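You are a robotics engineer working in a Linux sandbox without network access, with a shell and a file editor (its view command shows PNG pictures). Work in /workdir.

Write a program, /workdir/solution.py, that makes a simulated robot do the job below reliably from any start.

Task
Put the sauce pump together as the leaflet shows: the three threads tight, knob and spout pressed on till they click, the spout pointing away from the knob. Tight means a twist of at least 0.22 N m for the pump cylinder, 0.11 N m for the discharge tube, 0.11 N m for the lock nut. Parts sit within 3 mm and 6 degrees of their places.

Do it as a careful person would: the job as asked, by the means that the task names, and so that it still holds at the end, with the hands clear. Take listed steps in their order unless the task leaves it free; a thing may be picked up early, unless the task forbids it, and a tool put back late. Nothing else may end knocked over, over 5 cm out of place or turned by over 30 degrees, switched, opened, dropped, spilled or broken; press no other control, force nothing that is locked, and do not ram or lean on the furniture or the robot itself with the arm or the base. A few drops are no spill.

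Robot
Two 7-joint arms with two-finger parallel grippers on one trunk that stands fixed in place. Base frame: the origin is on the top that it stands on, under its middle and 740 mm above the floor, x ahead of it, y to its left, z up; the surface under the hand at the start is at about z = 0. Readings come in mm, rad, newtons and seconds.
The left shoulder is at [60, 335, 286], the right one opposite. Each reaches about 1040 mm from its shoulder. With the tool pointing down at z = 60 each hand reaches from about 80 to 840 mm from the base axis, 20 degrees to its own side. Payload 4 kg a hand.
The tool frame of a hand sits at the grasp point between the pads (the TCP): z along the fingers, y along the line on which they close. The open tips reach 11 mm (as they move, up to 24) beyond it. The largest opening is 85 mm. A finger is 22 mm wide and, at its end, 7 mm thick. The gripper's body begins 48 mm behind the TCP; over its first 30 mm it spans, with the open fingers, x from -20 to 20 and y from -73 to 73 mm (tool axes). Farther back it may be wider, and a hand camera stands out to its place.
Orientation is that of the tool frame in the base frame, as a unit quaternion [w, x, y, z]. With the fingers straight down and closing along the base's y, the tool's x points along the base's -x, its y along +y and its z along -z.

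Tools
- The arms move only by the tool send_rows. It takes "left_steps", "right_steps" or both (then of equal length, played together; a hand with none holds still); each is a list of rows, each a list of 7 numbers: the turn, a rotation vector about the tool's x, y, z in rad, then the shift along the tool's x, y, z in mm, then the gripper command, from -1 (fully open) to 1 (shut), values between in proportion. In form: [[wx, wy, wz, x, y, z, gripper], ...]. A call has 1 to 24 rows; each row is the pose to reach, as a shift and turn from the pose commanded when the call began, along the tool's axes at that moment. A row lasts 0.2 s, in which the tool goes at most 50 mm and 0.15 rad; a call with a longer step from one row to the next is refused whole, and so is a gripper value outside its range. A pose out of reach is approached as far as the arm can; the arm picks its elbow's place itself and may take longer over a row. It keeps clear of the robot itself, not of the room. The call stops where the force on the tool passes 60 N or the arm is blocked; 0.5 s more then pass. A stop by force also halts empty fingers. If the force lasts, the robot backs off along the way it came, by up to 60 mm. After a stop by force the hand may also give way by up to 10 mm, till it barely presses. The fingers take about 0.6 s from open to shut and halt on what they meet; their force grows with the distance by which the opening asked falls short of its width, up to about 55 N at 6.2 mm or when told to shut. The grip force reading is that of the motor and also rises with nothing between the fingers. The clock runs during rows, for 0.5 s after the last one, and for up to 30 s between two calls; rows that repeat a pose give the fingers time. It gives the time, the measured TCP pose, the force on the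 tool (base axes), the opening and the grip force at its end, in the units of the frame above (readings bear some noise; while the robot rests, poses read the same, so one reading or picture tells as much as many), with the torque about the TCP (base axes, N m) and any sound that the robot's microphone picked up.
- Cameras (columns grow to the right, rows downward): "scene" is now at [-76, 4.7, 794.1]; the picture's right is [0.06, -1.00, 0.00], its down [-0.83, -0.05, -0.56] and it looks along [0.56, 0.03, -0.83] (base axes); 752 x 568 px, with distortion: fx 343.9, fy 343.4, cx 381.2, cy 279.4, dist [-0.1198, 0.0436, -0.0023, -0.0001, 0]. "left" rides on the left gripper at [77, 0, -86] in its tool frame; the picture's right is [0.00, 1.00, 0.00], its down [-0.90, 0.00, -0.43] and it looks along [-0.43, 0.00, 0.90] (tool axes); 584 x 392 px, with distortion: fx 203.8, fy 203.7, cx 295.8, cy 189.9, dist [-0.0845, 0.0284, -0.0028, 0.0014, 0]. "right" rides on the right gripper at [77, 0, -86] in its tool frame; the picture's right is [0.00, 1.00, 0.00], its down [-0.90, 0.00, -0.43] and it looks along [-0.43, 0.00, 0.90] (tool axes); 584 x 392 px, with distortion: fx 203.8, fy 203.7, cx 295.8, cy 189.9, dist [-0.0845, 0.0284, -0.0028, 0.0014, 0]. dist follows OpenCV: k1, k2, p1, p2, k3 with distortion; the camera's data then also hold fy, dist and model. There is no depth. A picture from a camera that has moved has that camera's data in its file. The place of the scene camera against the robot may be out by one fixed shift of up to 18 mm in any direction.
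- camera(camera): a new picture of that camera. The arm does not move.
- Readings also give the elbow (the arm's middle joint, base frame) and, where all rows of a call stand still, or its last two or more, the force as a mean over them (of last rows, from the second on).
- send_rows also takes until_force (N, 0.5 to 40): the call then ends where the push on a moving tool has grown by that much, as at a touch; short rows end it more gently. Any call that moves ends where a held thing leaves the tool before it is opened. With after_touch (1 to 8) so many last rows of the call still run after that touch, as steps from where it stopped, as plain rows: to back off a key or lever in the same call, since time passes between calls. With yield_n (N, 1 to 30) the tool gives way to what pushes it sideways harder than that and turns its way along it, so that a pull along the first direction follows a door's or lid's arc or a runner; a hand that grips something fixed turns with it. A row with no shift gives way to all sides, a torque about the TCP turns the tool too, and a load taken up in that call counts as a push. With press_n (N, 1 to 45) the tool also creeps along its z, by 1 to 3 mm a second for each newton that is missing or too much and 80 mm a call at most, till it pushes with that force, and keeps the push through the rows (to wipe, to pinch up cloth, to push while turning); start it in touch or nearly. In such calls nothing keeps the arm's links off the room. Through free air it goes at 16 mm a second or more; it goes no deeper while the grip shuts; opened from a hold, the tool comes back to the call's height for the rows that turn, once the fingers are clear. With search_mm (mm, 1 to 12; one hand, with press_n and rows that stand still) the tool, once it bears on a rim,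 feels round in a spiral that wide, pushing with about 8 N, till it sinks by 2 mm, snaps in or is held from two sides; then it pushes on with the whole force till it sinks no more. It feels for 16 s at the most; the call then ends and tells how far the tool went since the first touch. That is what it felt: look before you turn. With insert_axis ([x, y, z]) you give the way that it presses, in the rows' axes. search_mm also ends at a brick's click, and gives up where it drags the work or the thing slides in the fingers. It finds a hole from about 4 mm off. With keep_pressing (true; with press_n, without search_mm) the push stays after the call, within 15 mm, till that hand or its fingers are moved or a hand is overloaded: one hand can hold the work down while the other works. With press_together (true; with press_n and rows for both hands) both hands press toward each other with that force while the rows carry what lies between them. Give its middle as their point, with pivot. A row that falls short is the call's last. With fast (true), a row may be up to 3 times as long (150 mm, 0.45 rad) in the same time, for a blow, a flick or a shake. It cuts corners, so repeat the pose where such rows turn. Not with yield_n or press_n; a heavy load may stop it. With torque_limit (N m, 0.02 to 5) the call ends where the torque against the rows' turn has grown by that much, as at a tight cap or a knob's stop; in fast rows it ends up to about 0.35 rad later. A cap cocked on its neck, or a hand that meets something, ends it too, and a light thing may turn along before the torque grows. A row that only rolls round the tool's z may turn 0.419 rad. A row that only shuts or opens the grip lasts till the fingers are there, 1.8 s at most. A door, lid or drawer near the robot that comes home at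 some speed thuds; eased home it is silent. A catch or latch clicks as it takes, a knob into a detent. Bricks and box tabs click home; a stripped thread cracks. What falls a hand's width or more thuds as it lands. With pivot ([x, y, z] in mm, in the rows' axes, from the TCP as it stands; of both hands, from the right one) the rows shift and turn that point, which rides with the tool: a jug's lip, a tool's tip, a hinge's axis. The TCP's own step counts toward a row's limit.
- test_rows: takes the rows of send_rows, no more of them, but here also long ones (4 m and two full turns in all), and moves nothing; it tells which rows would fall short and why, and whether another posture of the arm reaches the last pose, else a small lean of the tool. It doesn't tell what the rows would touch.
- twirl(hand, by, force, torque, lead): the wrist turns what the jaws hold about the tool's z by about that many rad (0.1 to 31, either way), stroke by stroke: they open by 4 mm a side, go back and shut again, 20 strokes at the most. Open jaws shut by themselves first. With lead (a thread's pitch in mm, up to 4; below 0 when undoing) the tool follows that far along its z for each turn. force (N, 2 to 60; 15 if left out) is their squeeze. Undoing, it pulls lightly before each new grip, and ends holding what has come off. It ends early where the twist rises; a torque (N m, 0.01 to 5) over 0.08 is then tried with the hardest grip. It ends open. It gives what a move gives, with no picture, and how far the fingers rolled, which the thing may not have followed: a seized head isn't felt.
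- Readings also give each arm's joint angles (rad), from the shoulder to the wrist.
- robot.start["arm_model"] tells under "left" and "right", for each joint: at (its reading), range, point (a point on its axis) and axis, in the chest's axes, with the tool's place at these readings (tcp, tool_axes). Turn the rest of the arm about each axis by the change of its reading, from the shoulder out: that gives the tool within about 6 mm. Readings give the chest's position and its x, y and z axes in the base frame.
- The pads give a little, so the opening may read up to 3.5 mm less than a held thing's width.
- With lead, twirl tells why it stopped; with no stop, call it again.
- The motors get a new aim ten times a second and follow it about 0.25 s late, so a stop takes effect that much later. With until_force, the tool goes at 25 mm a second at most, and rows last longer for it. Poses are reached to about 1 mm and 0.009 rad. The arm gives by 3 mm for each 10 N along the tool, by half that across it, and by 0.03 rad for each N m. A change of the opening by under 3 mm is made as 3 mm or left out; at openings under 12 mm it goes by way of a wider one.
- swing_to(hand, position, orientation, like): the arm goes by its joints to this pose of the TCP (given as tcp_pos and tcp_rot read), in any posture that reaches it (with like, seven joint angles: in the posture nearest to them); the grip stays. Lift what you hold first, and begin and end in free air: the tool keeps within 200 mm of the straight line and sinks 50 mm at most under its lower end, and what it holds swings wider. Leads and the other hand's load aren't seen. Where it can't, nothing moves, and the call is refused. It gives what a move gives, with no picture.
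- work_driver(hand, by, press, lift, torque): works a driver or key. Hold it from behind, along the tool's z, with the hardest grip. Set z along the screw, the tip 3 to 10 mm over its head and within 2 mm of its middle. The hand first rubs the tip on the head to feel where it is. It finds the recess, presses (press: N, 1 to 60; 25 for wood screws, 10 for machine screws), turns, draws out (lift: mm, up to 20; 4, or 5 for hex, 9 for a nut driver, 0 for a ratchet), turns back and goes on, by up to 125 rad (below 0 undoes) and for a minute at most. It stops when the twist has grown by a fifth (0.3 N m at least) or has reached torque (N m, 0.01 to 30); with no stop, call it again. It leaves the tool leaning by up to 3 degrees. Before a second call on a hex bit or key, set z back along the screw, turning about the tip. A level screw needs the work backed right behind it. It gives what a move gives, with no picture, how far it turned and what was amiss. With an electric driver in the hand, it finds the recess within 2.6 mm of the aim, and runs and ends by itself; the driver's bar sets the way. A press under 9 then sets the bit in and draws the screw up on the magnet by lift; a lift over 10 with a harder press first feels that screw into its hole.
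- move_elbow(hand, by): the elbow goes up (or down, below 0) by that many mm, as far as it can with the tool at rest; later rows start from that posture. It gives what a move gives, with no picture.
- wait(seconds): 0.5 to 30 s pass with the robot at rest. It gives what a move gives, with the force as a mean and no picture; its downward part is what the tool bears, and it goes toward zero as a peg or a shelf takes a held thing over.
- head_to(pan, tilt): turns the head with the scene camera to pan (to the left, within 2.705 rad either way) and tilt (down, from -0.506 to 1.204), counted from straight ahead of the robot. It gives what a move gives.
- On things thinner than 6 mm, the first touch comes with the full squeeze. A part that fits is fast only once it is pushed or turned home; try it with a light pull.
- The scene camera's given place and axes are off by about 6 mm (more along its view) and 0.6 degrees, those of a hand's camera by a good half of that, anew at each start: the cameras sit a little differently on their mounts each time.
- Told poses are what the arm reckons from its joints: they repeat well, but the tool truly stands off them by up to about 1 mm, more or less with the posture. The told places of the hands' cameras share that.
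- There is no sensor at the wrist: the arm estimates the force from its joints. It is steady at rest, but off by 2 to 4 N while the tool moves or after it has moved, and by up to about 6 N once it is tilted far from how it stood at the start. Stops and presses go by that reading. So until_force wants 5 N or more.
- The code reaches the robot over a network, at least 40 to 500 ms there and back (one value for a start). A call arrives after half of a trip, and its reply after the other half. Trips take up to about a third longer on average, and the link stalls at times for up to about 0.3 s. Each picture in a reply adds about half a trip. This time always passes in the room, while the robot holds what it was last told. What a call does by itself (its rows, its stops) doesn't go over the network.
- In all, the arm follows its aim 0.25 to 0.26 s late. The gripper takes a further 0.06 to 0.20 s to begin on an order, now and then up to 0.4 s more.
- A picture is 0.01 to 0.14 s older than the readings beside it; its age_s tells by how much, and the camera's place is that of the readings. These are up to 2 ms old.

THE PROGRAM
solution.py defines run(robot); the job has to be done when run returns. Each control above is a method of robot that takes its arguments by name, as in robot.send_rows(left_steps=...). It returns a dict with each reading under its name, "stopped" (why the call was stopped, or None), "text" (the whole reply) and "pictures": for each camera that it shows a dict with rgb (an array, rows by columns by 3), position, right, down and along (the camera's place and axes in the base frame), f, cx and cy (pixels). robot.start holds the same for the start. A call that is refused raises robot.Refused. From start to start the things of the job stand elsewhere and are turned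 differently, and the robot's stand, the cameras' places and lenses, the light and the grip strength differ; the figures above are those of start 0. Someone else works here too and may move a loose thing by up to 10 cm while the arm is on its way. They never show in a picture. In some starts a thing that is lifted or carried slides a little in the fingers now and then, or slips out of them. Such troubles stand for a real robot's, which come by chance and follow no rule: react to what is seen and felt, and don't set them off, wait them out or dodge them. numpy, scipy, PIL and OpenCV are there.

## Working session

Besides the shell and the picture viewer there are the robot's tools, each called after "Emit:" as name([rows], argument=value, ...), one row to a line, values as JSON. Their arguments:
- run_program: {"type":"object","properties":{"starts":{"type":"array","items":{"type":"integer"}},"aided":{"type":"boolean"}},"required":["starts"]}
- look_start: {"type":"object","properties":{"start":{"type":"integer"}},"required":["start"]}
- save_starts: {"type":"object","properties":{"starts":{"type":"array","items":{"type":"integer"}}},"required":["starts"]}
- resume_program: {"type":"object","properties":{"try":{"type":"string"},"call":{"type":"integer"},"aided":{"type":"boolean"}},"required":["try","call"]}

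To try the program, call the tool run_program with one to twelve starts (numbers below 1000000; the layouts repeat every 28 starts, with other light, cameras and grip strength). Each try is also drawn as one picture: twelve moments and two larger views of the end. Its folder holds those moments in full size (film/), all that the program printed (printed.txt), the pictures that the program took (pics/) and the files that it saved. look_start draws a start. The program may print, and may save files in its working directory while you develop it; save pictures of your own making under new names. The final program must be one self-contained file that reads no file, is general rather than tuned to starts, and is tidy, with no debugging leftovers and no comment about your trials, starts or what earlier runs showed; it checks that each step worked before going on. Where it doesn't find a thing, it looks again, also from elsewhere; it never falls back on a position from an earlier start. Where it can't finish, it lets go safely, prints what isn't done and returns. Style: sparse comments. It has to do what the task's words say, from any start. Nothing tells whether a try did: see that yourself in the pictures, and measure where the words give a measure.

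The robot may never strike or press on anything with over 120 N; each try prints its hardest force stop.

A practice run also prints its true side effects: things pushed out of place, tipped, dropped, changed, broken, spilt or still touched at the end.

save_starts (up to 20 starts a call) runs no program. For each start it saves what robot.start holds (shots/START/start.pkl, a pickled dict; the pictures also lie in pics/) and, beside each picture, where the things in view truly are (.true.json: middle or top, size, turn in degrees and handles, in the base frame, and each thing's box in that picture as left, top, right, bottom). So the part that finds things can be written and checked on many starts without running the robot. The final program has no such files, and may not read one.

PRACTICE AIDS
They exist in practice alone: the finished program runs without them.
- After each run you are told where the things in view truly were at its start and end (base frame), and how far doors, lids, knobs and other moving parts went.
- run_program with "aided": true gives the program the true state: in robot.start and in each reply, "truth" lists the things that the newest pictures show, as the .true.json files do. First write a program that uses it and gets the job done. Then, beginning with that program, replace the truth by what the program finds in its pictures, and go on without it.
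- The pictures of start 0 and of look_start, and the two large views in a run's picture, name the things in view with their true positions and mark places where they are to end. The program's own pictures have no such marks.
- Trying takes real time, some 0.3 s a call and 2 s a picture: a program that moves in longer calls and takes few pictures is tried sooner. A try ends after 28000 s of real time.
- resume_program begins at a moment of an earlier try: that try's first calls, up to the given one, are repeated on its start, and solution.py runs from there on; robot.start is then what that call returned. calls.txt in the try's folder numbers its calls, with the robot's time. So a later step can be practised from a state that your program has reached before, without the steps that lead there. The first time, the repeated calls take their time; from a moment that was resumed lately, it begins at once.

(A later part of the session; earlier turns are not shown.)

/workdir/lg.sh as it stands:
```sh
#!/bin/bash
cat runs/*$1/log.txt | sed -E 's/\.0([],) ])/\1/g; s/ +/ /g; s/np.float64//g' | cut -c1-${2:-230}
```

```bash
cd /workdir && ./lg.sh 052_start94 200 | sed -n '/checkpoint bridge plate/,$p' | head -120
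```

```text
[931s c469] === checkpoint bridge plate
[931s c469] plan lock nut 0.3s left final w 27.2 pitch 0 tool tilt 1 -> 0 from [-129.4 -166.8 18.6] t 0.9
[973s c480] examine lock nut 0.5s True [-128.5 -166.7 18. ] t 0 like 0.85 th [82, 83]
[980s c485] > send_rows {} stopped in row 4 (left hand): the held thing left the tool; 
[981s c485] ! take the lock nut slipped from the fingers
[981s c485] PRINT lock nut: the lock nut slipped from the fingers
[995s c494] search 1.3s 3 views; missing []
[995s c494] plan lock nut 0.4s left final w 27.2 pitch 0 tool tilt 2 -> 0 from [-130.1 -167. 19.1] t 1.5
[1004s c499] examine lock nut 0.6s True [-130. -166.2 18. ] t 0 like 1.08 th [84, 85]
[1012s c504] taken lock nut width 26.7/27.2 now 26.7 grip 42.6
[1019s c508] pump 0.4s sup 0.51 moved 1.6 [-1.3 -4.6] -0.9 [86, 87]
[1019s c508] held lock nut 0.55 d [-0.37 -0.08 0.02] [ 0. -0.5 -0. ] end [-0.1 -0.12 26.27] th 88
[1019s c508] mouth off (tool) [-0.82 0.14 0.01] [89]
[1031s c516] probe lock nut sunk 31.1/32 end [ 39.8 0.7 129.9] F [ 0. 1. -1.] 
[1033s c517] stroke 5 z 156.1 F [-4. 5. 14.] M 0.21 w 26.7 
[1038s c521] fast True
[1050s c529] stroke 9 z 156.7 F [-3. 1. 14.] M 0.05 w 27.6 
[1064s c538] stroke 10 z 156.2 F [-4. 1. 13.] M -0.05 w 27.3 
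[1077s c546] stroke 9 z 155.6 F [-2. -0. 12.] M 0.04 w 27.6 
[1091s c555] stroke 9 z 154.3 F [-3. 1. 15.] M 0.09 w 26.7 
[1104s c564] stroke 9 z 153.7 F [-1. 2. 14.] M 0.17 w 27.9 
[1117s c573] stroke 9 z 154 F [-1. 0. 11.] M 0.01 w 26.4 
[1129s c580] stroke 9 z 153.3 F [-3. 2. 15.] M 0.23 w 27.9 
[1141s c587] stroke 9 z 152.6 F [-2. 2. 11.] M 0.08 w 26.7 
[1154s c596] stroke 9 z 152.5 F [-0. 2. 12.] M 0.08 w 27.6 
[1167s c604] stroke 9 z 152.2 F [-1. -0. 14.] M 0.10 w 27.6 
[1182s c613] stroke 9 z 150.7 F [-1. 2. 11.] M 0.04 w 26.7 
[1193s c620] stroke 9 z 150.4 F [-0. 0. 12.] M 0.08 w 27.9 
[1206s c627] stroke 9 z 149.2 F [-1. 4. 14.] M 0.03 w 26.7 
[1219s c634] stroke 9 z 150.2 F [-2. 2. 15.] M 0.14 w 27.9 
[1231s c641] stroke 9 z 148.7 F [-1. 4. 13.] M 0.19 w 26.7 
[1245s c650] stroke 9 z 148.9 F [-1. 1. 15.] M 0.09 w 27.9 
[1258s c659] stroke 7 z 148.7 F [-1. 1. 15.] M 0.09 w 26.7 
[1282s c684] tighten True need 0.19 12 2 10 7 9 8 17 21 26 22 23 22 21 18 10 24 34 53 
[1293s c691] pump 1.6s sup 0.41 moved 0.6 [-1.8 -4.4] -1.8 [90, 91]
[1293s c691] inspect lock nut like 0.88 d [ 0.1 -0. 0.1] rot [ 0.6 -0.4 -0. ] [92, 93] True
[1302s c695] pump 1.8s sup 0.27 moved 1 [-1.5 -3.5] -2 [94, 95]
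[1302s c695] inspect bridge plate like 1.15 d [-0.5 1. -1. ] rot [-0.2 -0.7 -1.8] [96, 97] True
[1302s c695] true_plate hole [-24.9 0.1 116. ] 
[1302s c695] 
[1302s c695] === checkpoint lock nut
[1302s c695] plan guide bush 2.3s left final w 28 pitch 25 tool tilt 25 -> 25 from [ -15.1 -157. 20.1] t 0.5
[1315s c700] examine guide bush 0.7s True [ -15.8 -157.5 19.5] t 0 like 0.88 th [98, 99]
[1324s c705] taken guide bush width 27.3/28 now 27.3 grip 17.3
[1341s c711] pump 0.5s sup 0.52 moved 0.8 [-1.2 -4.2] -1.3 [100, 101]
[1341s c711] held guide bush 0.59 d [-0.36 -0.21 0.18] [-0. 0.6 0. ] end [ 3.98 -0.16 30.87] th 102
[1341s c711] mouth off (tool) [-0.12 -0.2 0.06] [103]
[1357s c720] probe guide bush sunk 90.4/88.5 end [-24.4 -0.3 128.1] F [ 1. -0. 1.] 
[1363s c726] probe guide bush sunk 3.3/2.5 end [-24.8 0.5 117.7] F [ 1. -0. 1.] 
[1374s c732] pump 0.5s sup 0.52 moved 0.5 [-1. -3.7] -1.8 [104, 105]
[1374s c732] inspect guide bush like 0.92 d [-0.6 0.1 -0.2] rot [-0.5 -0.2 0. ] [106, 107] True
[1374s c732] 
[1374s c732] === checkpoint guide bush
[1374s c732] plan first collar 1.9s right final w 22.6 pitch 0 tool tilt 0 -> 0 from [-258.4 -54.7 22.4] t 0.1
[1401s c740] examine first collar 0.2s True [-258.2 -55.8 22. ] t 0 like 1.13 th [108, 109]
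[1408s c744] taken first collar width 22.5/22.6 now 22.5 grip 21.0
[1418s c749] pump 0.5s sup 0.66 moved 1.7 [-0.9 -5.4] -1.9 [110, 111]
[1418s c749] held first collar 0.51 d [-0.29 0.13 0.01] [ 0.1 -1.8 0. ] end [-0.53 0.11 24.66] th 112
[1418s c749] mouth off (tool) [-0. -0.51 -0. ] [113]
[1431s c757] probe first collar sunk 66.1/64 end [-24.1 -0.7 152.4] F [-0. -2. 2.] 
[1443s c763] pump 0.5s sup 0.54 moved 0.3 [-1.1 -5.2] -1.9 [114, 115]
[1443s c763] inspect first collar like 0.89 d [-0.3 -0.8 0.8] rot [0.5 0.1 0. ] [116, 117] True
[1443s c763] 
[1443s c763] === checkpoint first collar
[1443s c763] plan second collar 1.9s right final w 22.6 pitch 15 tool tilt 15 -> 15 from [-258.4 -120.1 22.1] t 0.1
[1474s c772] examine second collar 0.6s True [-258.3 -119.6 22. ] t 0 like 0.75 th [118, 119]
[1483s c778] taken second collar width 22.5/22.6 now 22.5 grip 21.0
[1494s c783] pump 0.6s sup 0.56 moved 0.4 [-1.2 -5.5] -1.7 [120, 121]
[1494s c783] held second collar 0.65 d [-1.12 0.08 0.29] [-0. 1. 0.] end [-0.29 0.12 24.83] th 122
[1494s c783] mouth off (tool) [ 0.07 0.08 -0.02] [123]
[1507s c791] probe second collar sunk 66.0/64 end [-23.3 -0.4 152.5] F [-1. 0. -0.] 
[1519s c797] pump 0.6s sup 0.53 moved 0.2 [-1.2 -5.3] -1.7 [124, 125]
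[1519s c797] inspect second collar like 0.79 d [ 0.3 -0.1 0.1] rot [0.2 0. 0. ] [126, 127] True
[1519s c797] 
[1519s c797] === checkpoint second collar
[1519s c797] plan spring 1.0s right to [-132. 54. 12.] t0 w 18 pitch 60 tool tilt 28 -> 60 from [-257. -215.3 10.1] t 87.7
[1530s c802] examine spring 0.2s True [-257. -216.9 9.9] t 92 like 1.13 th [128, 129]
[1537s c807] taken spring width 16.5/18 now 16.5 grip 16.4
[1548s c810] held spring 0.29 d [ 0.84 -0.31 -2.65] [ 0. 10.5 -0. ] end [34.19 -0.24 31.93] th 130
[1554s c814] plan spring 0.5s right final w 18 pitch 0 tool tilt 0 -> 0 from [-132. 54. 37.] t 0.0
[1562s c819] examine spring 0.8s False [-123.3 49.4 37. ] t 0 like 0.88 th [131, 132]
[1562s c819] plan spring 0.6s right final w 18 pitch 0 tool tilt 0 -> 0 from [-123.3 49.4 37. ] t 0.0
[1572s c824] examine spring 0.8s True [-123.7 49.7 37. ] t 0 like 0.77 th [133, 134]
[1581s c830] taken spring width 16.5/18 now 16.5 grip 21.4
[1588s c834] pump 0.6s sup 0.64 moved 0.2 [-1. -5.2] -1.7 [135, 136]
[1588s c834] held spring 0.22 d [-0.5 0.18 -0.03] [ 0.2 -2.4 0. ] end [-1.4 0.28 53.19] th 137
[1588s c834] mouth off (tool) [ 0.47 0.09 -0. ] [138]
[1602s c842] probe spring sunk 65.6/64 end [-24.7 0.4 152.9] F [-1. 0. 2.] 
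[1612s c848] pump 0.6s sup 0.60 moved 0.3 [-0.8 -5.4] -1.6 [139, 140]
[1612s c848] inspect spring like 0.74 d [-0.4 0.2 4.7] rot [ 0.3 -0.8 -0. ] [141, 142] True
[1612s c848] 
[1612s c848] === checkpoint spring
[1612s c848] plan washer 2.9s right final w 23.8 pitch 0 tool tilt 1 -> 0 from [ 59.9 -105. 23.4] t 1.2
[1625s c853] examine washer 0.1s True [ 60.3 -106.4 23.5] t 0 like 1.09 th [143, 144]
[1633s c859] taken washer width 23.7/23.8 now 23.7 grip 20.6
[1642s c863] pump 0.6s sup 0.60 moved 0.3 [-1. -5.3] -1.6 [145, 146]
[1642s c863] held washer 0.56 d [-0.82 -0.07 0. ] [-0. 2.5 0. ] end [-0.74 -0.09 20.85] th 147
[1642s c863] mouth off (tool) [1.09 0.1 0. ] [148]
[1652s c871] probe washer sunk 13.9/13 end [-25.1 -1.1 204.6] F [-1. -2. 1.] 
[1661s c877] pump 0.7s sup 0.57 moved 0.2 [-1. -5.5] -1.5 [149, 150]
[1661s c877] inspect washer like 1.02 d [-0.6 0.1 -0.7] rot [ 0.3 -0. -0. ] [151, 152] True
[1661s c877] 
[1661s c877] === checkpoint washer
[1661s c877] plan knob 59.7s left to [-132. -32.7 28.6] t70 w 37.8 pitch 135 tool tilt 44 -> 68 from [252.3 167. 15.8] t 179.1
[1704s c883] examine knob 1.8s True [251.9 167.2 15.3] t 178.1 like 0.75 th [153, 154]
[1714s c888] taken knob width 37.5/37.8 now 37.5 grip 42.9
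[1725s c891] held knob 0.50 d [-1.78 -0.08 0.72] [ 0.1 -1.5 -0.1] end [-14.98 -0.04 5.54] th 155
[1731s c895] plan knob 2.5s left to [-132. 54. 16.] t0 w 37.8 pitch 30 tool tilt 40 -> 30 from [-132. -18. 29.7] t 70.0
[1744s c899] examine knob 0.3s False [-138. -18.6 28.9] t 65.5 like 0.95 th [156]
[1744s c899] plan knob 2.7s left to [-132. -18. 16.] t0 w 37.8 pitch 60 tool tilt 6 -> 60 from [-138. -18.6 28.9] t 65.5
[1761s c902] examine knob 0.5s True [-138.1 -17.6 28.7] t 63.4 like 0.89 th [157]
[1770s c908] taken knob width 37.2/37.8 now 37.2 grip 42.6
[1774s c910] held knob 0.58 d [-3.14 -0.2 2.09] [-0. -0.4 -0. ] end [-20.8 -0.17 29.55] th 158
[1779s c914] plan knob 0.8s left final w 37.8 pitch 0 tool tilt 0 -> 0 from [-132. -18. 27.6] t 0.0
[1788s c919] examine knob 0.6s True [-133.3 -15.6 27.6] t 0 like 0.86 th [159, 160]
[1796s c924] taken knob width 37.2/37.8 now 37.2 grip 42.4
[1804s c928] pump 0.6s sup 0.60 moved 1.8 [-1.4 -3.8] -1.7 [161, 162]
[1804s c928] held knob 0.62 d [-0.58 -0.18 0.02] [ 0. 0.1 -0. ] end [-0.2 -0.19 36.37] th 163
[1804s c928] mouth off (tool) [-0.2 -0.56 0. ] [164]
[1813s c936] probe knob sunk 7.5/6 end [-24.7 0.2 211. ] F [-0. -0. 0.] 
```

```bash
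cd /workdir && ./lg.sh 052_start94 200 | sed -n '/c936/,$p' | head -70; ls runs/052_start94
```

```text
[1813s c936] probe knob sunk 7.5/6 end [-24.7 0.2 211. ] F [-0. -0. 0.] 
[1828s c948] push 246.8:0 246.6:3 246.6:6 246.5:9 246.5:12 246.4:14 246.3:16 246.0:19 245.9:22 245.8:24 245.7:27 lowest 242.2 w 37.2 no click 
[1838s c954] pump 1.7s sup 0.46 moved 0.3 [-1.6 -3.5] -2.1 [165, 166]
[1838s c954] inspect knob like 0.94 d [-0.3 -0.3 1.1] rot [-0.3 -0.2 0. ] [167, 168] True
[1860s c972] > send_rows {} heard: snap
[1863s c973] push 264.9:6 264.8:8 264.8:13 264.7:14 264.7:17 264.7:20 264.6:23 264.5:26 264.2:29 263.4:30 lowest 260.2 w 0 CLICK 
[1872s c980] pump 1.9s sup 0.46 moved 0.2 [-1.7 -3.4] -2.2 [169, 170]
[1872s c980] inspect knob like 0.95 d [-0.5 -0.7 -0.1] rot [-0.1 -0.1 -0. ] [171, 172] True
[1872s c980] 
[1872s c980] === checkpoint knob
[1872s c980] plan spout 0.4s left final w 21.6 pitch 50 tool tilt 53 -> 50 from [207.9 -35.4 22.7] t 102.9
[1905s c984] examine spout 0.1s True [208.1 -36.4 21.4] t 101 like 1.02 th [173]
[1922s c989] taken spout width 21.9/21.6 now 21.9 grip 42.3
[1938s c994] pump 3.3s sup 0.44 moved 0.7 [-2.4 -3.1] -2.6 [174, 175]
[1938s c994] held spout 0.49 d [-0.5 0.05 -0.14] [-0.5 0.7 -0.3] end [ 5.48 0.1 25.39] th 176
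[1938s c994] mouth off (tool) [-0.52 0.6 0.62] [177]
[1951s c1002] probe spout sunk 7.3/6 end [ 38.8 -1.4 153.6] F [ 2. 0. -2.] 
[1957s c1008] > send_rows {} heard: snap
[1959s c1009] push 172.0:-0 170.3:-0 168.7:0 167.6:1 167.3:5 166.1:8 lowest 160.7 w 21.9 CLICK 
[1970s c1015] pump 2.1s sup 0.41 moved 1 [-3.2 -3.8] -1.1 [178, 179]
[1970s c1015] inspect spout like 0.96 d [ 1.1 -0.4 1.9] rot [ 0.1 -0.4 -5.9] [180, 181] True
[1980s c1019] pump 2.1s sup 0.40 moved 0.4 [-2.9 -3.6] -1 [182, 183]
[1980s c1019] inspect spout like 0.96 d [ 0.9 -0.3 2.2] rot [ 0.3 -0.4 -6.1] [184, 185] True
[1996s c1025] swivel spout 5.9 
[2003s c1029] pump 2.2s sup 0.32 moved 2.1 [-3.7 -5.6] 4.7 [186, 187]
[2003s c1029] inspect spout like 0.97 d [1.2 0.1 1.9] rot [ 0.2 -0.5 -6.7] [188, 189] True
[2013s c1033] pump 2.1s sup 0.34 moved 0.3 [-4. -5.4] 4.9 [190, 191]
[2013s c1033] inspect spout like 0.96 d [ 1.3 -0.1 1.8] rot [ 0.4 -0.6 -7.1] [192, 193] True
[2030s c1041] swivel spout 6.7 
[2038s c1045] pump 2.0s sup 0.32 moved 0.2 [-3.8 -5.5] 8.4 [194, 195]
[2038s c1045] inspect spout like 0.98 d [0.3 1. 2.4] rot [ 0.2 -0.6 -4.7] [196, 197] True
[2048s c1049] pump 2.0s sup 0.31 moved 0.9 [-3.6 -4.6] 8.3 [198, 199]
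[2048s c1049] inspect spout like 0.98 d [-0.1 0.2 2.1] rot [ 0.3 -0.6 -4.5] [200, 201] True
[2066s c1057] swivel spout 4.7 
[2074s c1061] pump 2.0s sup 0.32 moved 1.9 [-4. -6.5] 14.1 [202, 203]
[2074s c1061] inspect spout like 0.98 d [ 0.3 -0.6 2.2] rot [ 0.2 -0.7 -5.9] [204, 205] True
[2084s c1065] pump 1.9s sup 0.33 moved 0.4 [-4. -6.9] 14.6 [206, 207]
[2084s c1065] inspect spout like 0.97 d [ 0.2 -0.5 2.5] rot [ 0.1 -0.8 -6.3] [208, 209] True
[2101s c1073] swivel spout 5.9 
[2109s c1077] pump 2.1s sup 0.30 moved 0.6 [-4.6 -7.1] 19.2 [210, 211]
[2109s c1077] inspect spout like 0.97 d [ 0.6 -0.3 2.3] rot [ 0.2 -0.7 -5.4] [212, 213] True
[2119s c1081] pump 2.2s sup 0.30 moved 1.4 [-3.5 -8.1] 18.5 [214, 215]
[2119s c1081] inspect spout like 0.97 d [0.1 1.3 1.9] rot [ 0.1 -0.5 -4.7] [216, 217] True
[2137s c1089] swivel spout 5.4 
[2144s c1093] pump 1.9s sup 0.30 moved 0.4 [-3.4 -8.5] 23.1 [218, 219]
[2144s c1093] inspect spout like 0.97 d [-0.9 0.5 2. ] rot [ 0.2 -0.2 -5. ] [220, 221] True
[2154s c1097] pump 2.2s sup 0.31 moved 0.4 [-3.2 -8.8] 23.9 [222, 223]
[2154s c1097] inspect spout like 0.96 d [-1. 0.3 2.6] rot [ 0.1 -0.6 -5.8] [224, 225] True
[2171s c1104] swivel spout 5 
[2179s c1108] pump 2.1s sup 0.30 moved 1.3 [-4.5 -9.3] 25 [226, 227]
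[2179s c1108] inspect spout like 0.96 d [ 0.5 -0.3 2.1] rot [ 0.2 -0.6 -6.3] [228, 229] True
[2189s c1112] pump 2.1s sup 0.31 moved 1.4 [-3.3 -8.5] 24.9 [230, 231]
[2189s c1112] inspect spout like 0.95 d [-0.9 -0.5 2.6] rot [-0.1 -0.4 -6.4] [232, 233] True
[2206s c1119] swivel spout 6.3 
[2213s c1123] pump 1.9s sup 0.31 moved 0.7 [-4.1 -8.4] 24.9 [234, 235]
[2213s c1123] inspect spout like 0.95 d [-0.3 -0.5 2.5] rot [-0.1 -0.6 -5.9] [236, 237] True
[2223s c1127] pump 1.9s sup 0.30 moved 0.4 [-4.4 -8.6] 24.7 [238, 239]
[2223s c1127] inspect spout like 0.97 d [ 0.2 -0.4 1.7] rot [ 0.1 -0.7 -5.5] [240, 241] True
[2241s c1135] swivel spout 5.9 
[2248s c1139] pump 2.0s sup 0.31 moved 3.4 [ -3.4 -11.8] 30.2 [242, 243]
[2248s c1139] inspect spout like 0.96 d [-1.1 -0.3 2.8] rot [ 0. -0.3 -5.7] [244, 245] True
[2258s c1143] pump 1.9s sup 0.30 moved 0.6 [ -3.9 -12. ] 30.2 [246, 247]
[2258s c1143] inspect spout like 0.95 d [-0.3 -0.4 1.8] rot [ 0.2 -0.6 -5.5] [248, 249] True
[2275s c1151] swivel spout 5.7 
[2275s c1151] PRINT spout: the spout would not point the right way
[2283s c1155] pump 2.0s sup 0.30 moved 3.9 [ -3.1 -15.8] 35.1 [250, 251]
[2283s c1155] inspect spout like 0.97 d [-0.5 -0.3 1.4] rot [ 0.5 -0.3 -5. ] [252, 253] True
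[2293s c1159] pump 2.0s sup 0.31 moved 0.5 [ -3.3 -16.3] 35.5 [254, 255]
[2293s c1159] inspect spout like 0.95 d [ 0. -0.4 1.9] rot [ 0.2 -0.5 -5.5] [256, 257] True
[2308s c1165] swivel spout 5 
calls.txt
ck_1170.pkl
ck_125.pkl
ck_153.pkl
ck_285.pkl
ck_401.pkl
ck_429.pkl
ck_469.pkl
ck_52.pkl
ck_695.pkl
ck_732.pkl
ck_763.pkl
ck_797.pkl
ck_81.pkl
ck_848.pkl
ck_877.pkl
ck_980.pkl
film
film.png
log.txt
pics
printed.txt
solution.py
th
vw
```

```bash
cd /workdir && for s in 84 87 89 90 91 93 100 94 85; do echo == $s; ./lg.sh 052_start$s 160 | grep -E "plan spout|examine spout|held spout|inspect spout|swivel spout|push" | tail -12 | grep -v "push 2" | head -7; done; cat runs/052_start94/printed.txt | tail -40 | cut -c1-250
```

```text
== 84
[2181s c1170] plan spout 19.3s right to [164. -6.3 30.8] t102 w 11.8 pitch 103 tool tilt 3 -> 25 from [244.4 98.2 20.4] t 105.5
[2217s c1176] examine spout 0.7s True [242.2 98.6 20.8] t 106.9 like 0.74 th [213, 214]
[2230s c1183] held spout 0.34 d [0.99 1.02 1.83] [ 0. -2.6 0.4] end [-36.13 -40.09 27.7 ] th 215
[2236s c1187] plan spout 0.4s left final w 21.6 pitch 50 tool tilt 52 -> 50 from [192. -30. 21.7] t 102.0
[2271s c1197] examine spout 0.2s True [193. -30.1 22.2] t 101.4 like 1.04 th [216, 217]
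[2287s c1207] held spout 0.58 d [-0.21 0.2 -0.31] [-0.6 0.1 -0.4] end [ 6.25 0.27 26.72] th 220
[2308s c1221] push 173.4:1 171.4:1 169.6:2 169.1:5 168.7:7 168.4:11 167.9:13 lowest 161.8 w 22 CLICK 
== 87
[1697s c939] plan spout 20.1s right to [164.1 -6.2 30.8] t102 w 11.8 pitch 90 tool tilt 1 -> 12 from [ 22.9 -96.2 22.7] t 90.7
[1735s c945] examine spout 0.2s True [ 21.6 -97.8 22.9] t 90.7 like 0.92 th [165, 166]
[1746s c952] held spout 0.61 d [-0.27 0.64 -0.05] [0. 1.1 0. ] end [-26.62 -41.7 24.42] th 167
[1751s c956] plan spout 0.4s left final w 21.6 pitch 50 tool tilt 52 -> 50 from [192. -30. 21.7] t 102.0
[1789s c967] examine spout 0.2s True [191.8 -29. 21.8] t 100.9 like 1.10 th [168, 169]
[1805s c977] held spout 0.44 d [-1.33 -0.15 1.23] [0.2 3.8 0.2] end [ 7.37 -0.09 26.39] th 172
[1829s c995] push 173.8:2 171.6:2 169.9:4 168.6:5 167.9:7 167.7:11 167.6:15 167.4:18 166.7:20 lowest 162.2 w 22.1 CLICK 
== 89
[1844s c990] plan spout 20.6s right to [-168.6 -20.9 30.8] t102 w 21.6 pitch 90 tool tilt 6 -> 12 from [275.2 4.3 21.1] t 96.4
[1873s c995] examine spout 0.1s True [274.3 2. 19.9] t 95.7 like 1.01 th [177, 178]
[1889s c1003] held spout 0.57 d [-0.38 -0.13 -0.22] [ 1. -0.8 0.2] end [-10.26 -0.18 17.71] th 179
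[1895s c1007] plan spout 0.4s left final w 21.6 pitch 40 tool tilt 62 -> 40 from [-132. -18. 21.7] t 102.0
[1924s c1015] examine spout 0.1s True [-131.8 -16.8 21.6] t 101.7 like 1.09 th [180]
[1942s c1025] held spout 0.55 d [-0.72 -0.26 0.1 ] [-0.2 -0.1 0.1] end [ 4.7 -0.15 29.1 ] th 183
[1975s c1049] push 177.7:-0 175.5:1 174.2:1 172.6:3 171.9:6 171.7:9 171.6:12 170.6:15 lowest 165.8 w 22 CLICK 
== 90
[1994s c1026] plan spout 19.2s right to [189. 6.6 30.8] t102 w 21.6 pitch 70 tool tilt 31 -> 32 from [158. -0.3 22. ] t 100.6
[2024s c1031] examine spout 0.1s True [157. -1.9 21.5] t 101.2 like 0.80 th [172, 173]
[2035s c1037] held spout 0.49 d [-0.52 -0.38 -0.15] [ 1. -0.8 -0.6] end [-9.99 -0.29 20.92] th 174
[2041s c1041] plan spout 0.4s left final w 21.6 pitch 40 tool tilt 62 -> 40 from [192. -30. 21.7] t 102.0
[2072s c1050] examine spout 0.1s True [191.6 -29.1 22. ] t 101 like 1.01 th [175, 176]
[2088s c1059] held spout 0.48 d [-0.18 -0.12 -0.1 ] [-1.7 0.7 -2.3] end [ 5.83 -0.14 28.5 ] th 179
[2126s c1086] push 176.7:-2 174.9:-2 172.3:-3 171.9:-1 171.5:2 171.5:6 171.4:10 171.3:14 171.3:17 171.1:21 170.1:23 lowest 165.1 w 22 CLICK 
== 91
[1470s c878] plan spout 0.7s left final w 21.6 pitch 50 tool tilt 27 -> 50 from [-74.7 105.6 16.4] t 77.2
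[1483s c883] examine spout 0.1s True [-74.9 105.7 16.7] t 79.2 like 1.00 th [159]
[1500s c894] held spout 0.64 d [-0.09 -0.06 -0.32] [ 0.6 -0.2 -0.2] end [-7.61 -0.18 23.33] th 162
[1521s c912] push 172.4:1 170.2:1 169.0:2 167.2:2 166.9:6 166.9:11 166.8:15 166.7:19 165.5:21 lowest 160.8 w 22.1 CLICK 
[1531s c918] inspect spout like 1.01 d [ 0.2 -0.3 4.1] rot [ 0.1 -0.8 0.4] [166, 167] True
== 93
[1872s c997] held spout 0.61 d [ 0.45 -0.73 0.02] [ 0.2 -0.5 0. ] end [18.51 40.28 11. ] th 167
[1878s c1001] plan spout 0.4s left final w 21.6 pitch 50 tool tilt 52 -> 50 from [-120. -30. 21.7] t 102.0
[1903s c1008] examine spout 0.1s True [-123.7 -29.5 21.9] t 99.2 like 1.10 th [168]
[1950s c1028] plan spout 0.4s left final w 21.6 pitch 40 tool tilt 61 -> 40 from [-126.4 -26.6 21.7] t 100.7
[1983s c1036] examine spout 0.1s True [-126.6 -25.3 22. ] t 99.6 like 1.10 th [169]
[2028s c1055] plan spout 0.3s left final w 21.6 pitch 40 tool tilt 61 -> 40 from [-129. -22.7 22.1] t 101.0
[2062s c1063] examine spout 0.1s True [-128.9 -21.4 22.2] t 99.5 like 1.08 th [170]
== 100
[1858s c1028] plan spout 18.0s right to [164. -6.2 30.8] t102 w 11.8 pitch 104 tool tilt 2 -> 2 from [ 101.6 -116.6 22.3] t 102.0
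[1884s c1033] examine spout 0.1s True [ 100.7 -118.8 21.9] t 101.4 like 1.07 th [175, 176]
[1896s c1041] held spout 0.67 d [-0.24 0.76 -0.02] [0. 0.7 0.6] end [-26.85 -40.45 11.58] th 177
[1901s c1045] plan spout 0.4s left final w 21.6 pitch 50 tool tilt 52 -> 50 from [192. -30. 21.7] t 102.0
[1933s c1055] examine spout 0.1s True [192. -29.7 21.6] t 100.3 like 1.16 th [178, 179]
[1945s c1063] held spout 0.64 d [-1.23 -0.09 -0.49] [ 0.1 1.7 -0.1] end [ 6.17 -0.16 25.91] th 182
[1969s c1083] push 173.7:2 171.7:3 169.5:2 168.1:6 167.9:9 167.9:12 167.8:16 167.7:17 167.6:21 167.4:24 166.3:25 lowest 161.4 w 22 CLICK 
== 94
[2189s c1112] inspect spout like 0.95 d [-0.9 -0.5 2.6] rot [-0.1 -0.4 -6.4] [232, 233] True
[2206s c1119] swivel spout 6.3 
[2213s c1123] inspect spout like 0.95 d [-0.3 -0.5 2.5] rot [-0.1 -0.6 -5.9] [236, 237] True
[2223s c1127] inspect spout like 0.97 d [ 0.2 -0.4 1.7] rot [ 0.1 -0.7 -5.5] [240, 241] True
[2241s c1135] swivel spout 5.9 
[2248s c1139] inspect spout like 0.96 d [-1.1 -0.3 2.8] rot [ 0. -0.3 -5.7] [244, 245] True
[2258s c1143] inspect spout like 0.95 d [-0.3 -0.4 1.8] rot [ 0.2 -0.6 -5.5] [248, 249] True
== 85
[2258s c1168] plan spout 0.6s left final w 21.6 pitch 50 tool tilt 50 -> 50 from [122.6 54.1 21.8] t 100.2
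[2269s c1173] examine spout 0.2s True [122.3 52.9 21.4] t 102.9 like 0.82 th [181, 182]
[2308s c1192] plan spout 0.5s left final w 21.6 pitch 60 tool tilt 61 -> 60 from [-12.2 -58.8 27.1] t 120.9
[2330s c1199] examine spout 0.1s True [-13. -58.5 27.8] t 121.8 like 1.07 th [183, 184]
[2352s c1210] held spout 0.50 d [ 0.04 0.28 -1.22] [1.1 0.5 0.1] end [ 8.51 0.11 23.68] th 187
[2378s c1228] push 170.6:1 169.6:1 167.3:1 165.8:3 165.5:8 165.5:9 165.4:13 165.4:16 164.3:19 lowest 159.2 w 22 CLICK 
[2390s c1234] inspect spout like 0.99 d [ 1.2 -0. 1.4] rot [-0. -0.3 0.5] [191, 192] True
lock nut: the lock nut slipped from the fingers
spout: the spout would not point the right way
DONE []
```

```bash
cd /workdir && python3 th.py 052_start94:173-189 && cat th.py
```

```text
import sys,glob,cv2
from dv import sheet
ims=[]
for a in sys.argv[1:]:
    d,*r=a.split(':'); F=sorted(glob.glob(glob.glob(f'runs/*{d}')[-1]+'/th/*.jpg'))
    if r:
        K=[]
        for x in r[0].split(','):
            lo,_,hi=x.partition('-'); K+=list(range(int(lo),int(hi or lo)+1))
        F=[F[k] for k in K if k<len(F)]
    ims+=[cv2.imread(f) for f in F]
sheet(ims,min(6,len(ims)),'v/a.png')
```

View /workdir/v/a.png

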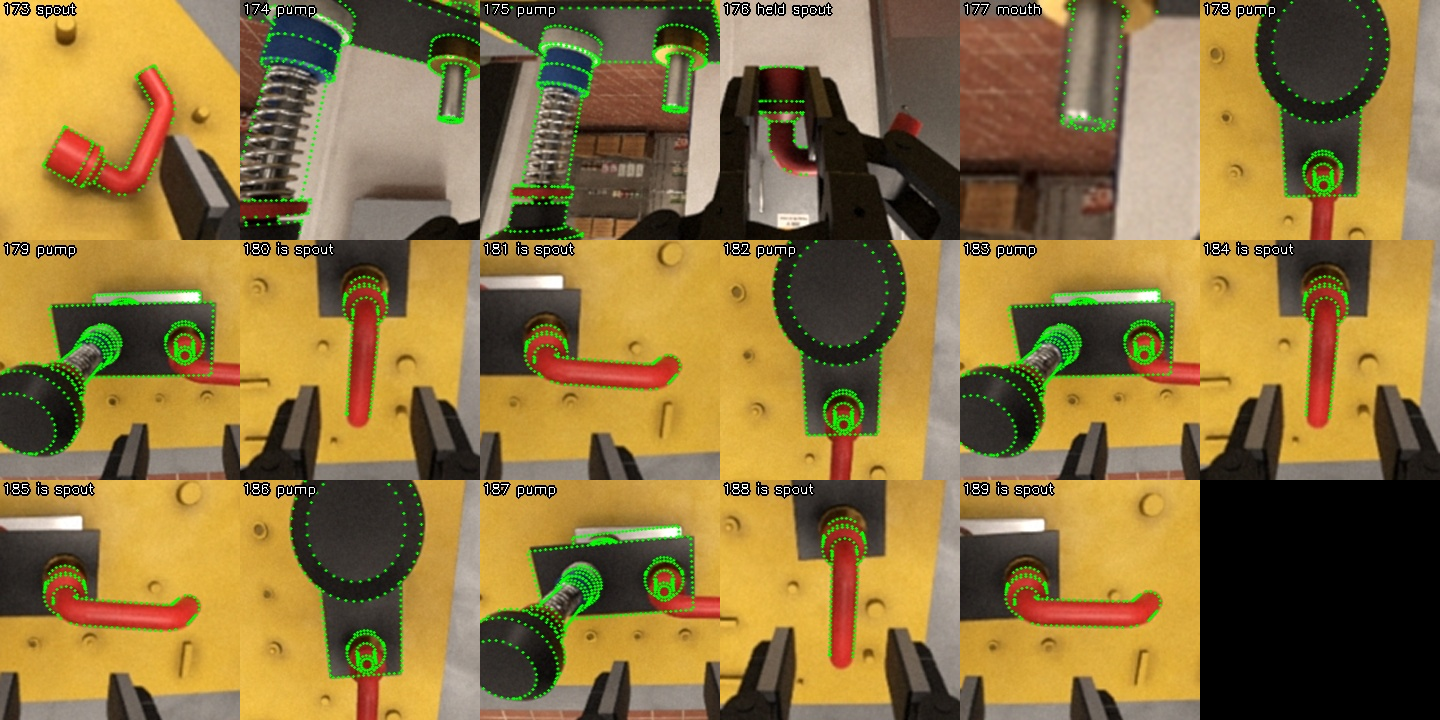

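```bash
cd /workdir && for s in 84 87 89 90 91 93 100 85; do echo == $s; ./lg.sh 052_start$s 160 | grep -E "inspect spout|swivel spout|PRINT spout" ; done; ./lg.sh 052_start93 200 | sed -n '/checkpoint knob/,$p' | head -40
```

```text
== 84
[2319s c1227] inspect spout like 0.95 d [ 1. -0. 2.3] rot [ 0. -0.1 -3.3] [224, 225] True
== 87
[1840s c1001] inspect spout like 1.06 d [ 0.6 -0.1 3.2] rot [ 0. -0.8 -1.6] [176, 177] True
== 89
[1985s c1055] inspect spout like 1.04 d [0. 0.2 4.6] rot [-0.2 -0.6 -2.3] [187, 188] True
== 90
[2138s c1092] inspect spout like 0.98 d [ 0.4 -0.3 2.8] rot [-0.1 -0.9 -3.5] [183, 184] True
== 91
[1531s c918] inspect spout like 1.01 d [ 0.2 -0.3 4.1] rot [ 0.1 -0.8 0.4] [166, 167] True
== 93
[1912s c1014] PRINT spout: the spout slipped from the fingers
[1991s c1041] PRINT spout: the spout slipped from the fingers
[2131s c1106] inspect spout like 0.99 d [0.2 0.2 4.4] rot [-0.2 -0.5 -2.7] [177, 178] True
[2192s c1134] inspect spout like 0.98 d [1. 0.4 1.3] rot [ 0.2 -0.4 2.3] [181, 182] True
== 100
[1980s c1089] inspect spout like 1.08 d [0.7 0.2 3. ] rot [ 0.1 -0.5 -1.1] [186, 187] True
== 85
[2292s c1183] PRINT spout: the spout slipped from the fingers
[2390s c1234] inspect spout like 0.99 d [ 1.2 -0. 1.4] rot [-0. -0.3 0.5] [191, 192] True
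[1825s c985] === checkpoint knob
[1825s c985] plan spout 20.6s right to [-156.6 -33. 30.8] t102 w 11.8 pitch 104 tool tilt 4 -> 2 from [185. -55.2 21.8] t 100.8
[1856s c990] examine spout 0.1s True [184.5 -57. 21.9] t 101.7 like 0.93 th [165, 166]
[1863s c994] taken spout width 13.3/11.8 now 13.3 grip 33.1
[1872s c997] held spout 0.61 d [ 0.45 -0.73 0.02] [ 0.2 -0.5 0. ] end [18.51 40.28 11. ] th 167
[1878s c1001] plan spout 0.4s left final w 21.6 pitch 50 tool tilt 52 -> 50 from [-120. -30. 21.7] t 102.0
[1903s c1008] examine spout 0.1s True [-123.7 -29.5 21.9] t 99.2 like 1.10 th [168]
[1911s c1014] > send_rows {} stopped in row 4 (left hand): the held thing left the tool; 
[1912s c1014] ! take the spout slipped from the fingers
[1912s c1014] PRINT spout: the spout slipped from the fingers
[1950s c1028] search 2.0s 3 views; missing []
[1950s c1028] plan spout 0.4s left final w 21.6 pitch 40 tool tilt 61 -> 40 from [-126.4 -26.6 21.7] t 100.7
[1983s c1036] examine spout 0.1s True [-126.6 -25.3 22. ] t 99.6 like 1.10 th [169]
[1990s c1041] > send_rows {} stopped in row 4 (left hand): the held thing left the tool; 
[1991s c1041] ! take the spout slipped from the fingers
[1991s c1041] PRINT spout: the spout slipped from the fingers
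[2028s c1055] search 1.6s 3 views; missing []
[2028s c1055] plan spout 0.3s left final w 21.6 pitch 40 tool tilt 61 -> 40 from [-129. -22.7 22.1] t 101.0
[2062s c1063] examine spout 0.1s True [-128.9 -21.4 22.2] t 99.5 like 1.08 th [170]
[2071s c1069] taken spout width 21.9/21.6 now 21.9 grip 30.3
[2082s c1074] pump 3.1s sup 0.48 moved 1.5 [-1.8 -6.7] -1.6 [171, 172]
[2082s c1074] held spout 0.48 d [-1.24 -0.53 0.6 ] [-1.2 2.7 -1.3] end [ 4.84 -0.59 28.8 ] th 173
[2082s c1074] mouth off (tool) [-0.38 -0.12 0.32] [174]
[2096s c1081] probe spout sunk 2.5/6 end [ 38. -1.8 158.6] F [0. 0. 0.] 
[2105s c1089] probe spout sunk 7.7/6 end [ 37.9 -2.1 153.3] F [-0. -2. 2.] 
[2120s c1100] push 175.8:3 174.1:2 171.9:4 171.4:8 171.0:10 170.9:13 170.9:17 170.5:20 170.4:23 170.3:27 lowest 164.7 w 21.9 no click 
[2131s c1106] pump 2.1s sup 0.46 moved 0.3 [-1.9 -6.4] -0.6 [175, 176]
[2131s c1106] inspect spout like 0.99 d [0.2 0.2 4.4] rot [-0.2 -0.5 -2.7] [177, 178] True
[2177s c1126] > send_rows {} heard: snap
[2179s c1127] > send_rows {} stopped in row 3 (right hand): the held thing left the tool; 
[2181s c1127] push 193.8:7 193.7:8 193.4:10 192.6:14 192.4:17 192.2:18 192.1:22 192.1:25 191.2:26 lowest 187.5 w 12.1 CLICK 
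[2192s c1134] pump 2.1s sup 0.42 moved 0.9 [-2.5 -7.2] -1.2 [179, 180]
[2192s c1134] inspect spout like 0.98 d [1. 0.4 1.3] rot [ 0.2 -0.4 2.3] [181, 182] True
[2192s c1134] 
[2192s c1134] === checkpoint spout
[2192s c1134] PRINT DONE []
```

```bash
cd /workdir && ./lg.sh 052_start85 200 | sed -n '/checkpoint first collar/,/checkpoint washer/p' | head -70; echo; ./lg.sh 052_start86 220 | sed -n '/checkpoint plunger/,$p' | head -30
```

```text
[1587s c846] === checkpoint first collar
[1587s c846] plan second collar 1.7s right final w 22.6 pitch 15 tool tilt 15 -> 15 from [-258.3 -120.2 22. ] t 0.1
[1620s c855] examine second collar 0.1s True [-257.4 -120.9 22. ] t 0 like 1.10 th [134, 135]
[1629s c861] taken second collar width 22.4/22.6 now 22.4 grip 19.5
[1640s c866] pump 0.7s sup 0.59 moved 0.5 [-1.3 -7.8] -2.8 [136, 137]
[1640s c866] held second collar 0.49 d [-1.45 0.21 0.28] [-0. -0.5 0. ] end [ 0.28 0.2 26.02] th 138
[1640s c866] mouth off (tool) [ 0.09 -0.2 -0.03] [139]
[1651s c874] probe second collar sunk 5.7/64 end [-24.8 -0.6 212.9] F [-1. -0. 1.] 
[1651s c875] > send_rows {} heard: thud
[1662s c880] pump 0.6s sup 0.56 moved 0.2 [-1.4 -8. ] -1.9 [140, 141]
[1662s c880] inspect second collar like 0.93 d [ 0.3 0. -9.1] rot [ 0.3 -0.1 0. ] [142, 143] False
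[1680s c888] search 1.2s 3 views; missing ['second collar']
[1750s c917] search 5.9s 10 views; missing ['second collar']
[1817s c943] search 4.7s 9 views; missing ['second collar']
[1817s c943] PRINT second collar: the second collar is not to be found
[1817s c943] 
[1817s c943] === checkpoint second collar
[1817s c943] plan spring 1.2s left to [-132. -18. 12.] t0 w 18 pitch 75 tool tilt 17 -> 75 from [ 51. -213.2 9. ] t 91.7
[1832s c948] examine spring 0.2s True [ 50.8 -212.9 8.8] t 90.7 like 0.85 th [144, 145]
[1842s c954] taken spring width 16.4/18 now 16.4 grip 18.7
[1847s c956] held spring 0.23 d [ 0.05 0.82 -0.2 ] [-0.1 2. -0.3] end [-34.54 0.67 30.05] th 146
[1853s c960] plan spring 0.6s left final w 18 pitch 0 tool tilt 0 -> 0 from [-132. -18. 37.] t 0.0
[1866s c966] examine spring 0.2s True [-134.7 -19.5 37. ] t 0 like 0.84 th [147, 148]
[1876s c972] taken spring width 17.6/18 now 17.6 grip 18.2
[1884s c976] pump 0.5s sup 0.60 moved 1.9 [-3.2 -8.5] -2.1 [149, 150]
[1884s c976] held spring 0.25 d [ 0.18 -0.15 0.01] [-0.1 0.1 0. ] end [ 0.12 -0.26 53.12] th 151
[1884s c976] mouth off (tool) [0.1 0.31 0. ] [152]
[1898s c984] probe spring sunk 65.1/64 end [-24.5 -0.1 153.4] F [-0. -0. 0.] 
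[1909s c990] pump 0.5s sup 0.58 moved 0.2 [-3.4 -8.3] -2.3 [153, 154]
[1909s c990] inspect spring like 0.69 d [-0. 0.4 -0.3] rot [-0.4 -0.5 0. ] [155, 156] True
[1909s c990] 
[1909s c990] === checkpoint spring
[1909s c990] plan washer 2.5s left final w 23.8 pitch 0 tool tilt 1 -> 0 from [ 59.9 -105.2 23.4] t 1.3
[1922s c995] examine washer 0.1s True [ 59.3 -106.4 23.5] t 0 like 1.07 th [157, 158]
[1929s c999] taken washer width 23.6/23.8 now 23.6 grip 19.4
[1936s c1003] pump 0.5s sup 0.55 moved 0.2 [-3.3 -8.2] -2.5 [159, 160]
[1936s c1003] held washer 0.51 d [-0.41 -0.06 0.01] [ 0. 0.8 -0. ] end [-0.02 -0.06 20.72] th 161
[1936s c1003] mouth off (tool) [0.33 0.51 0. ] [162]
[1947s c1011] probe washer sunk 15.5/13 end [-23.8 0.2 203. ] F [-1. 1. 1.] 
[1957s c1017] pump 0.6s sup 0.49 moved 0.4 [-2.9 -8.1] -2.4 [163, 164]
[1957s c1017] inspect washer like 0.52 d [-0. -0.6 -0.5] rot [ 0.1 -0. 0. ] [165, 166] False
[1993s c1029] search 0.9s 3 views; missing ['washer']
[2066s c1058] search 5.3s 10 views; missing ['washer']
[2132s c1084] search 5.3s 9 views; missing ['washer']
[2132s c1084] PRINT washer: the washer is not to be found
[2132s c1084] 
[2132s c1084] === checkpoint washer

[944s c456] === checkpoint plunger
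[944s c456] plan bridge plate 0.3s right final w 56 pitch 0 tool tilt 0 -> 0 from [ 205.2 -135.3 23.4] t 0.5
[954s c461] examine bridge plate 0.2s True [ 205.2 -134.2 23.5] t 0 like 1.09 th [74, 75]
[963s c467] taken bridge plate width 56.2/56 now 56.2 grip 27.8
[963s c468] > send_rows {} heard: thud | stopped in row 12 (right hand): the held thing left the tool; 
[967s c468] ! insert the bridge plate slipped from the fingers
[967s c468] PRINT bridge plate: the bridge plate slipped from the fingers
[982s c478] search 1.2s 3 views; missing []
[982s c478] ! next_move no hand can take the bridge plate
[982s c478] PRINT bridge plate: no hand can take the bridge plate
[1012s c488] search 1.1s 3 views; missing []
[1012s c488] ! next_move no hand can take the bridge plate
[1012s c488] PRINT bridge plate: no hand can take the bridge plate
[1022s c495] search 1.2s 3 views; missing []
[1022s c495] ! next_move no hand can take the bridge plate
[1022s c495] PRINT bridge plate: no hand can take the bridge plate
[1034s c502] search 1.3s 3 views; missing []
[1034s c502] ! next_move no hand can take the bridge plate
[1034s c502] PRINT bridge plate: no hand can take the bridge plate
[1046s c509] search 1.1s 3 views; missing []
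[1046s c509] ! next_move no hand can take the bridge plate
[1046s c509] PRINT bridge plate: no hand can take the bridge plate
[1056s c516] search 1.3s 3 views; missing []
[1056s c516] ! next_move no hand can take the bridge plate
[1056s c516] PRINT bridge plate: no hand can take the bridge plate
[1066s c523] search 1.4s 3 views; missing []
[1066s c523] ! next_move no hand can take the bridge plate
[1066s c523] PRINT bridge plate: no hand can take the bridge plate
[1066s c523] ! carry_out the bridge plate could not be mounted
[1066s c523] Traceback (most recent call last):
```

```bash
cd /workdir && python3 th.py 052_start85:134-143,165,166 && sed -n '866,880p' runs/052_start85/calls.txt | cut -c1-260; ls runs/052_start86/vw | tail -30 | tr '\n' ' '; cat off.py dv.py
```

```text
866 1639.9 s camera
867 1642.1 s send_rows
868 1643.8 s send_rows
869 1644.7 s send_rows
870 1645.6 s send_rows
871 1646.6 s send_rows
872 1647.5 s send_rows
873 1649.5 s send_rows
874 1651.0 s send_rows
875 1652.1 s send_rows
876 1653.6 s send_rows
877 1658.1 s send_rows
878 1658.3 s camera
879 1662.3 s send_rows
880 1662.5 s camera
486.pkl 488.pkl 49.pkl 491.pkl 493.pkl 495.pkl 498.pkl 500.pkl 502.pkl 505.pkl 507.pkl 509.pkl 512.pkl 514.pkl 516.pkl 519.pkl 521.pkl 523.pkl 54.pkl 56.pkl 59.pkl 61.pkl 69.pkl 71.pkl 82.pkl 84.pkl 87.pkl 89.pkl 97.pkl 99.pkl """offline access to checkpoints and saved views"""
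import lib,sys,pickle,glob
from dv import *
sys.modules['solmod']=lib
np.set_printoptions(suppress=True,precision=2,linewidth=200)
def ck(run,c,cls=None):
    d,_,_=pickle.load(open(glob.glob(f'runs/*{run}/ck_{c}.pkl')[-1],'rb')); cls=cls or getattr(lib,'Assembler',Handler)
    s=cls.__new__(cls); s.doubted=[]; s.unsure=[]; s.__dict__.update(d); s.moved=set(s.moved)
    for a in s.arms.values(): a.rig=s
    for p in kit(): s.parts[p.name].__dict__.update({k:v for k,v in p.__dict__.items() if k not in('T','seat')})
    return s
def vw(s,run,c):
    d=pickle.load(open(glob.glob(f'runs/*{run}/vw/{c}.pkl')[-1],'rb')); v=View.__new__(View); v.__dict__.update(d); v.rgb=cv2.imdecode(d['png'],1); v.arm=s.arms[d['hand']]; v.hand=[b.moved(inverse(v.tool)) for b in v.blinds[:12]]; return v
from lib import *
import pickle
def proj(p,P):
    d=np.asarray(P,float)-p['position']; x=d@p['right']; y=d@p['down']; z=np.maximum(d@p['along'],1e-3)
    x=x/z;y=y/z;k1,k2,p1,p2,k3=p['dist'];r=x*x+y*y;s=1+r*(k1+k2*r)
    return np.stack([p['f']*(x*s+2*p1*x*y+p2*(r+2*x*x))+p['cx'],p['fy']*(y*s+p1*(r+2*y*y)+2*p2*x*y)+p['cy']],-1)
def rect(p,o,a,b,ar,br,sc,grid=20):
    A,B=np.meshgrid(np.arange(ar[0],ar[1],1/sc),np.arange(br[0],br[1],1/sc))
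    uv=proj(p,o+A[...,None]*a+B[...,None]*b).astype(np.float32)
    im=cv2.remap(p['rgb'][...,::-1].copy(),uv[...,0],uv[...,1],cv2.INTER_CUBIC)
    if grid:
        ov=im.copy()
        for t in range(-1000,1000,grid):
            if ar[0]<t<ar[1]:
                x=int((t-ar[0])*sc); cv2.line(ov,(x,0),(x,9999),(0,255,0),1); cv2.putText(im,str(t),(x-8,12),0,.35,(0,255,255)); cv2.putText(ov,str(t),(x-8,12),0,.35,(0,255,255))
            if br[0]<t<br[1]:
                y=int((t-br[0])*sc); cv2.line(ov,(0,y),(9999,y),(0,255,0),1); cv2.putText(im,str(t),(0,y+4),0,.35,(0,255,255)); cv2.putText(ov,str(t),(0,y+4),0,.35,(0,255,255))
        im=cv2.addWeighted(im,.75,ov,.25,0)
    return im
def sheet(ims,n,path):
    h=max(i.shape[0] for i in ims); w=max(i.shape[1] for i in ims)
    ims=[cv2.copyMakeBorder(i,0,h-i.shape[0],0,w-i.shape[1],0) for i in ims]
    while len(ims)%n: ims.append(ims[0]*0)
    cv2.imwrite(path,np.vstack([np.hstack(ims[j:j+n]) for j in range(0,len(ims),n)]))
class FakeArm:
    def __init__(s,name,mount): s.name=name; s.mount=mount; s.correction=np.eye(4); s.width=85
def load(path):
    D=pickle.load(open(path,'rb')); A={h:FakeArm(h,D['mount'][h]) for h in HANDS}; V=[]
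    for s in D['shots']:
        A[s['hand']].width=s['width']; v=View(s['p'],A[s['hand']]); v.tag=s.get('tag','survey'); V.append(v)
    return D,A,V
def overlay(view,items,c=None,half=(60,45),sc=4,solids=(),text=''):
    if c is None: x0,y0=0,0; im=view.rgb[...,::-1]
    else:
        x,y=np.clip(np.int32(view.project(np.array(c,float))),0,[583,391]); x0,y0=x-half[0],y-half[1]
        im=cv2.copyMakeBorder(view.rgb[...,::-1],300,300,300,300,0)[y0+300:y0+300+2*half[1],x0+300:x0+300+2*half[0]]
    im=cv2.resize(im,None,fx=sc,fy=sc,interpolation=cv2.INTER_CUBIC)
    for k,(shape,T) in enumerate(items):
        p,_,_=shape.edges(apply(inverse(T),view.eye)); p=apply(T,p)
        if not len(p): continue
        for uv in view.project(p[view.sees(p,solids)]):
            cv2.circle(im,tuple(np.int32(((uv-(x0,y0)+.5)*sc-.5)*8)),9,((0,255,0),(255,0,255),(255,255,0))[k%3],-1,cv2.LINE_AA,3)
    cv2.putText(im,text,(2,13),0,.45,(255,255,255),1)
    return im
def plane(view,T,ar,br,sc,grid=10):
    P=view.place; p=dict(position=P[:3,3],right=P[:3,0],down=P[:3,1],along=P[:3,2],f=view.focal[0],fy=view.focal[1],cx=view.centre[0],cy=view.centre[1],dist=view.dist,rgb=view.rgb)
    return rect(p,T[:3,3],T[:3,0],T[:3,1],ar,br,sc,grid)
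```

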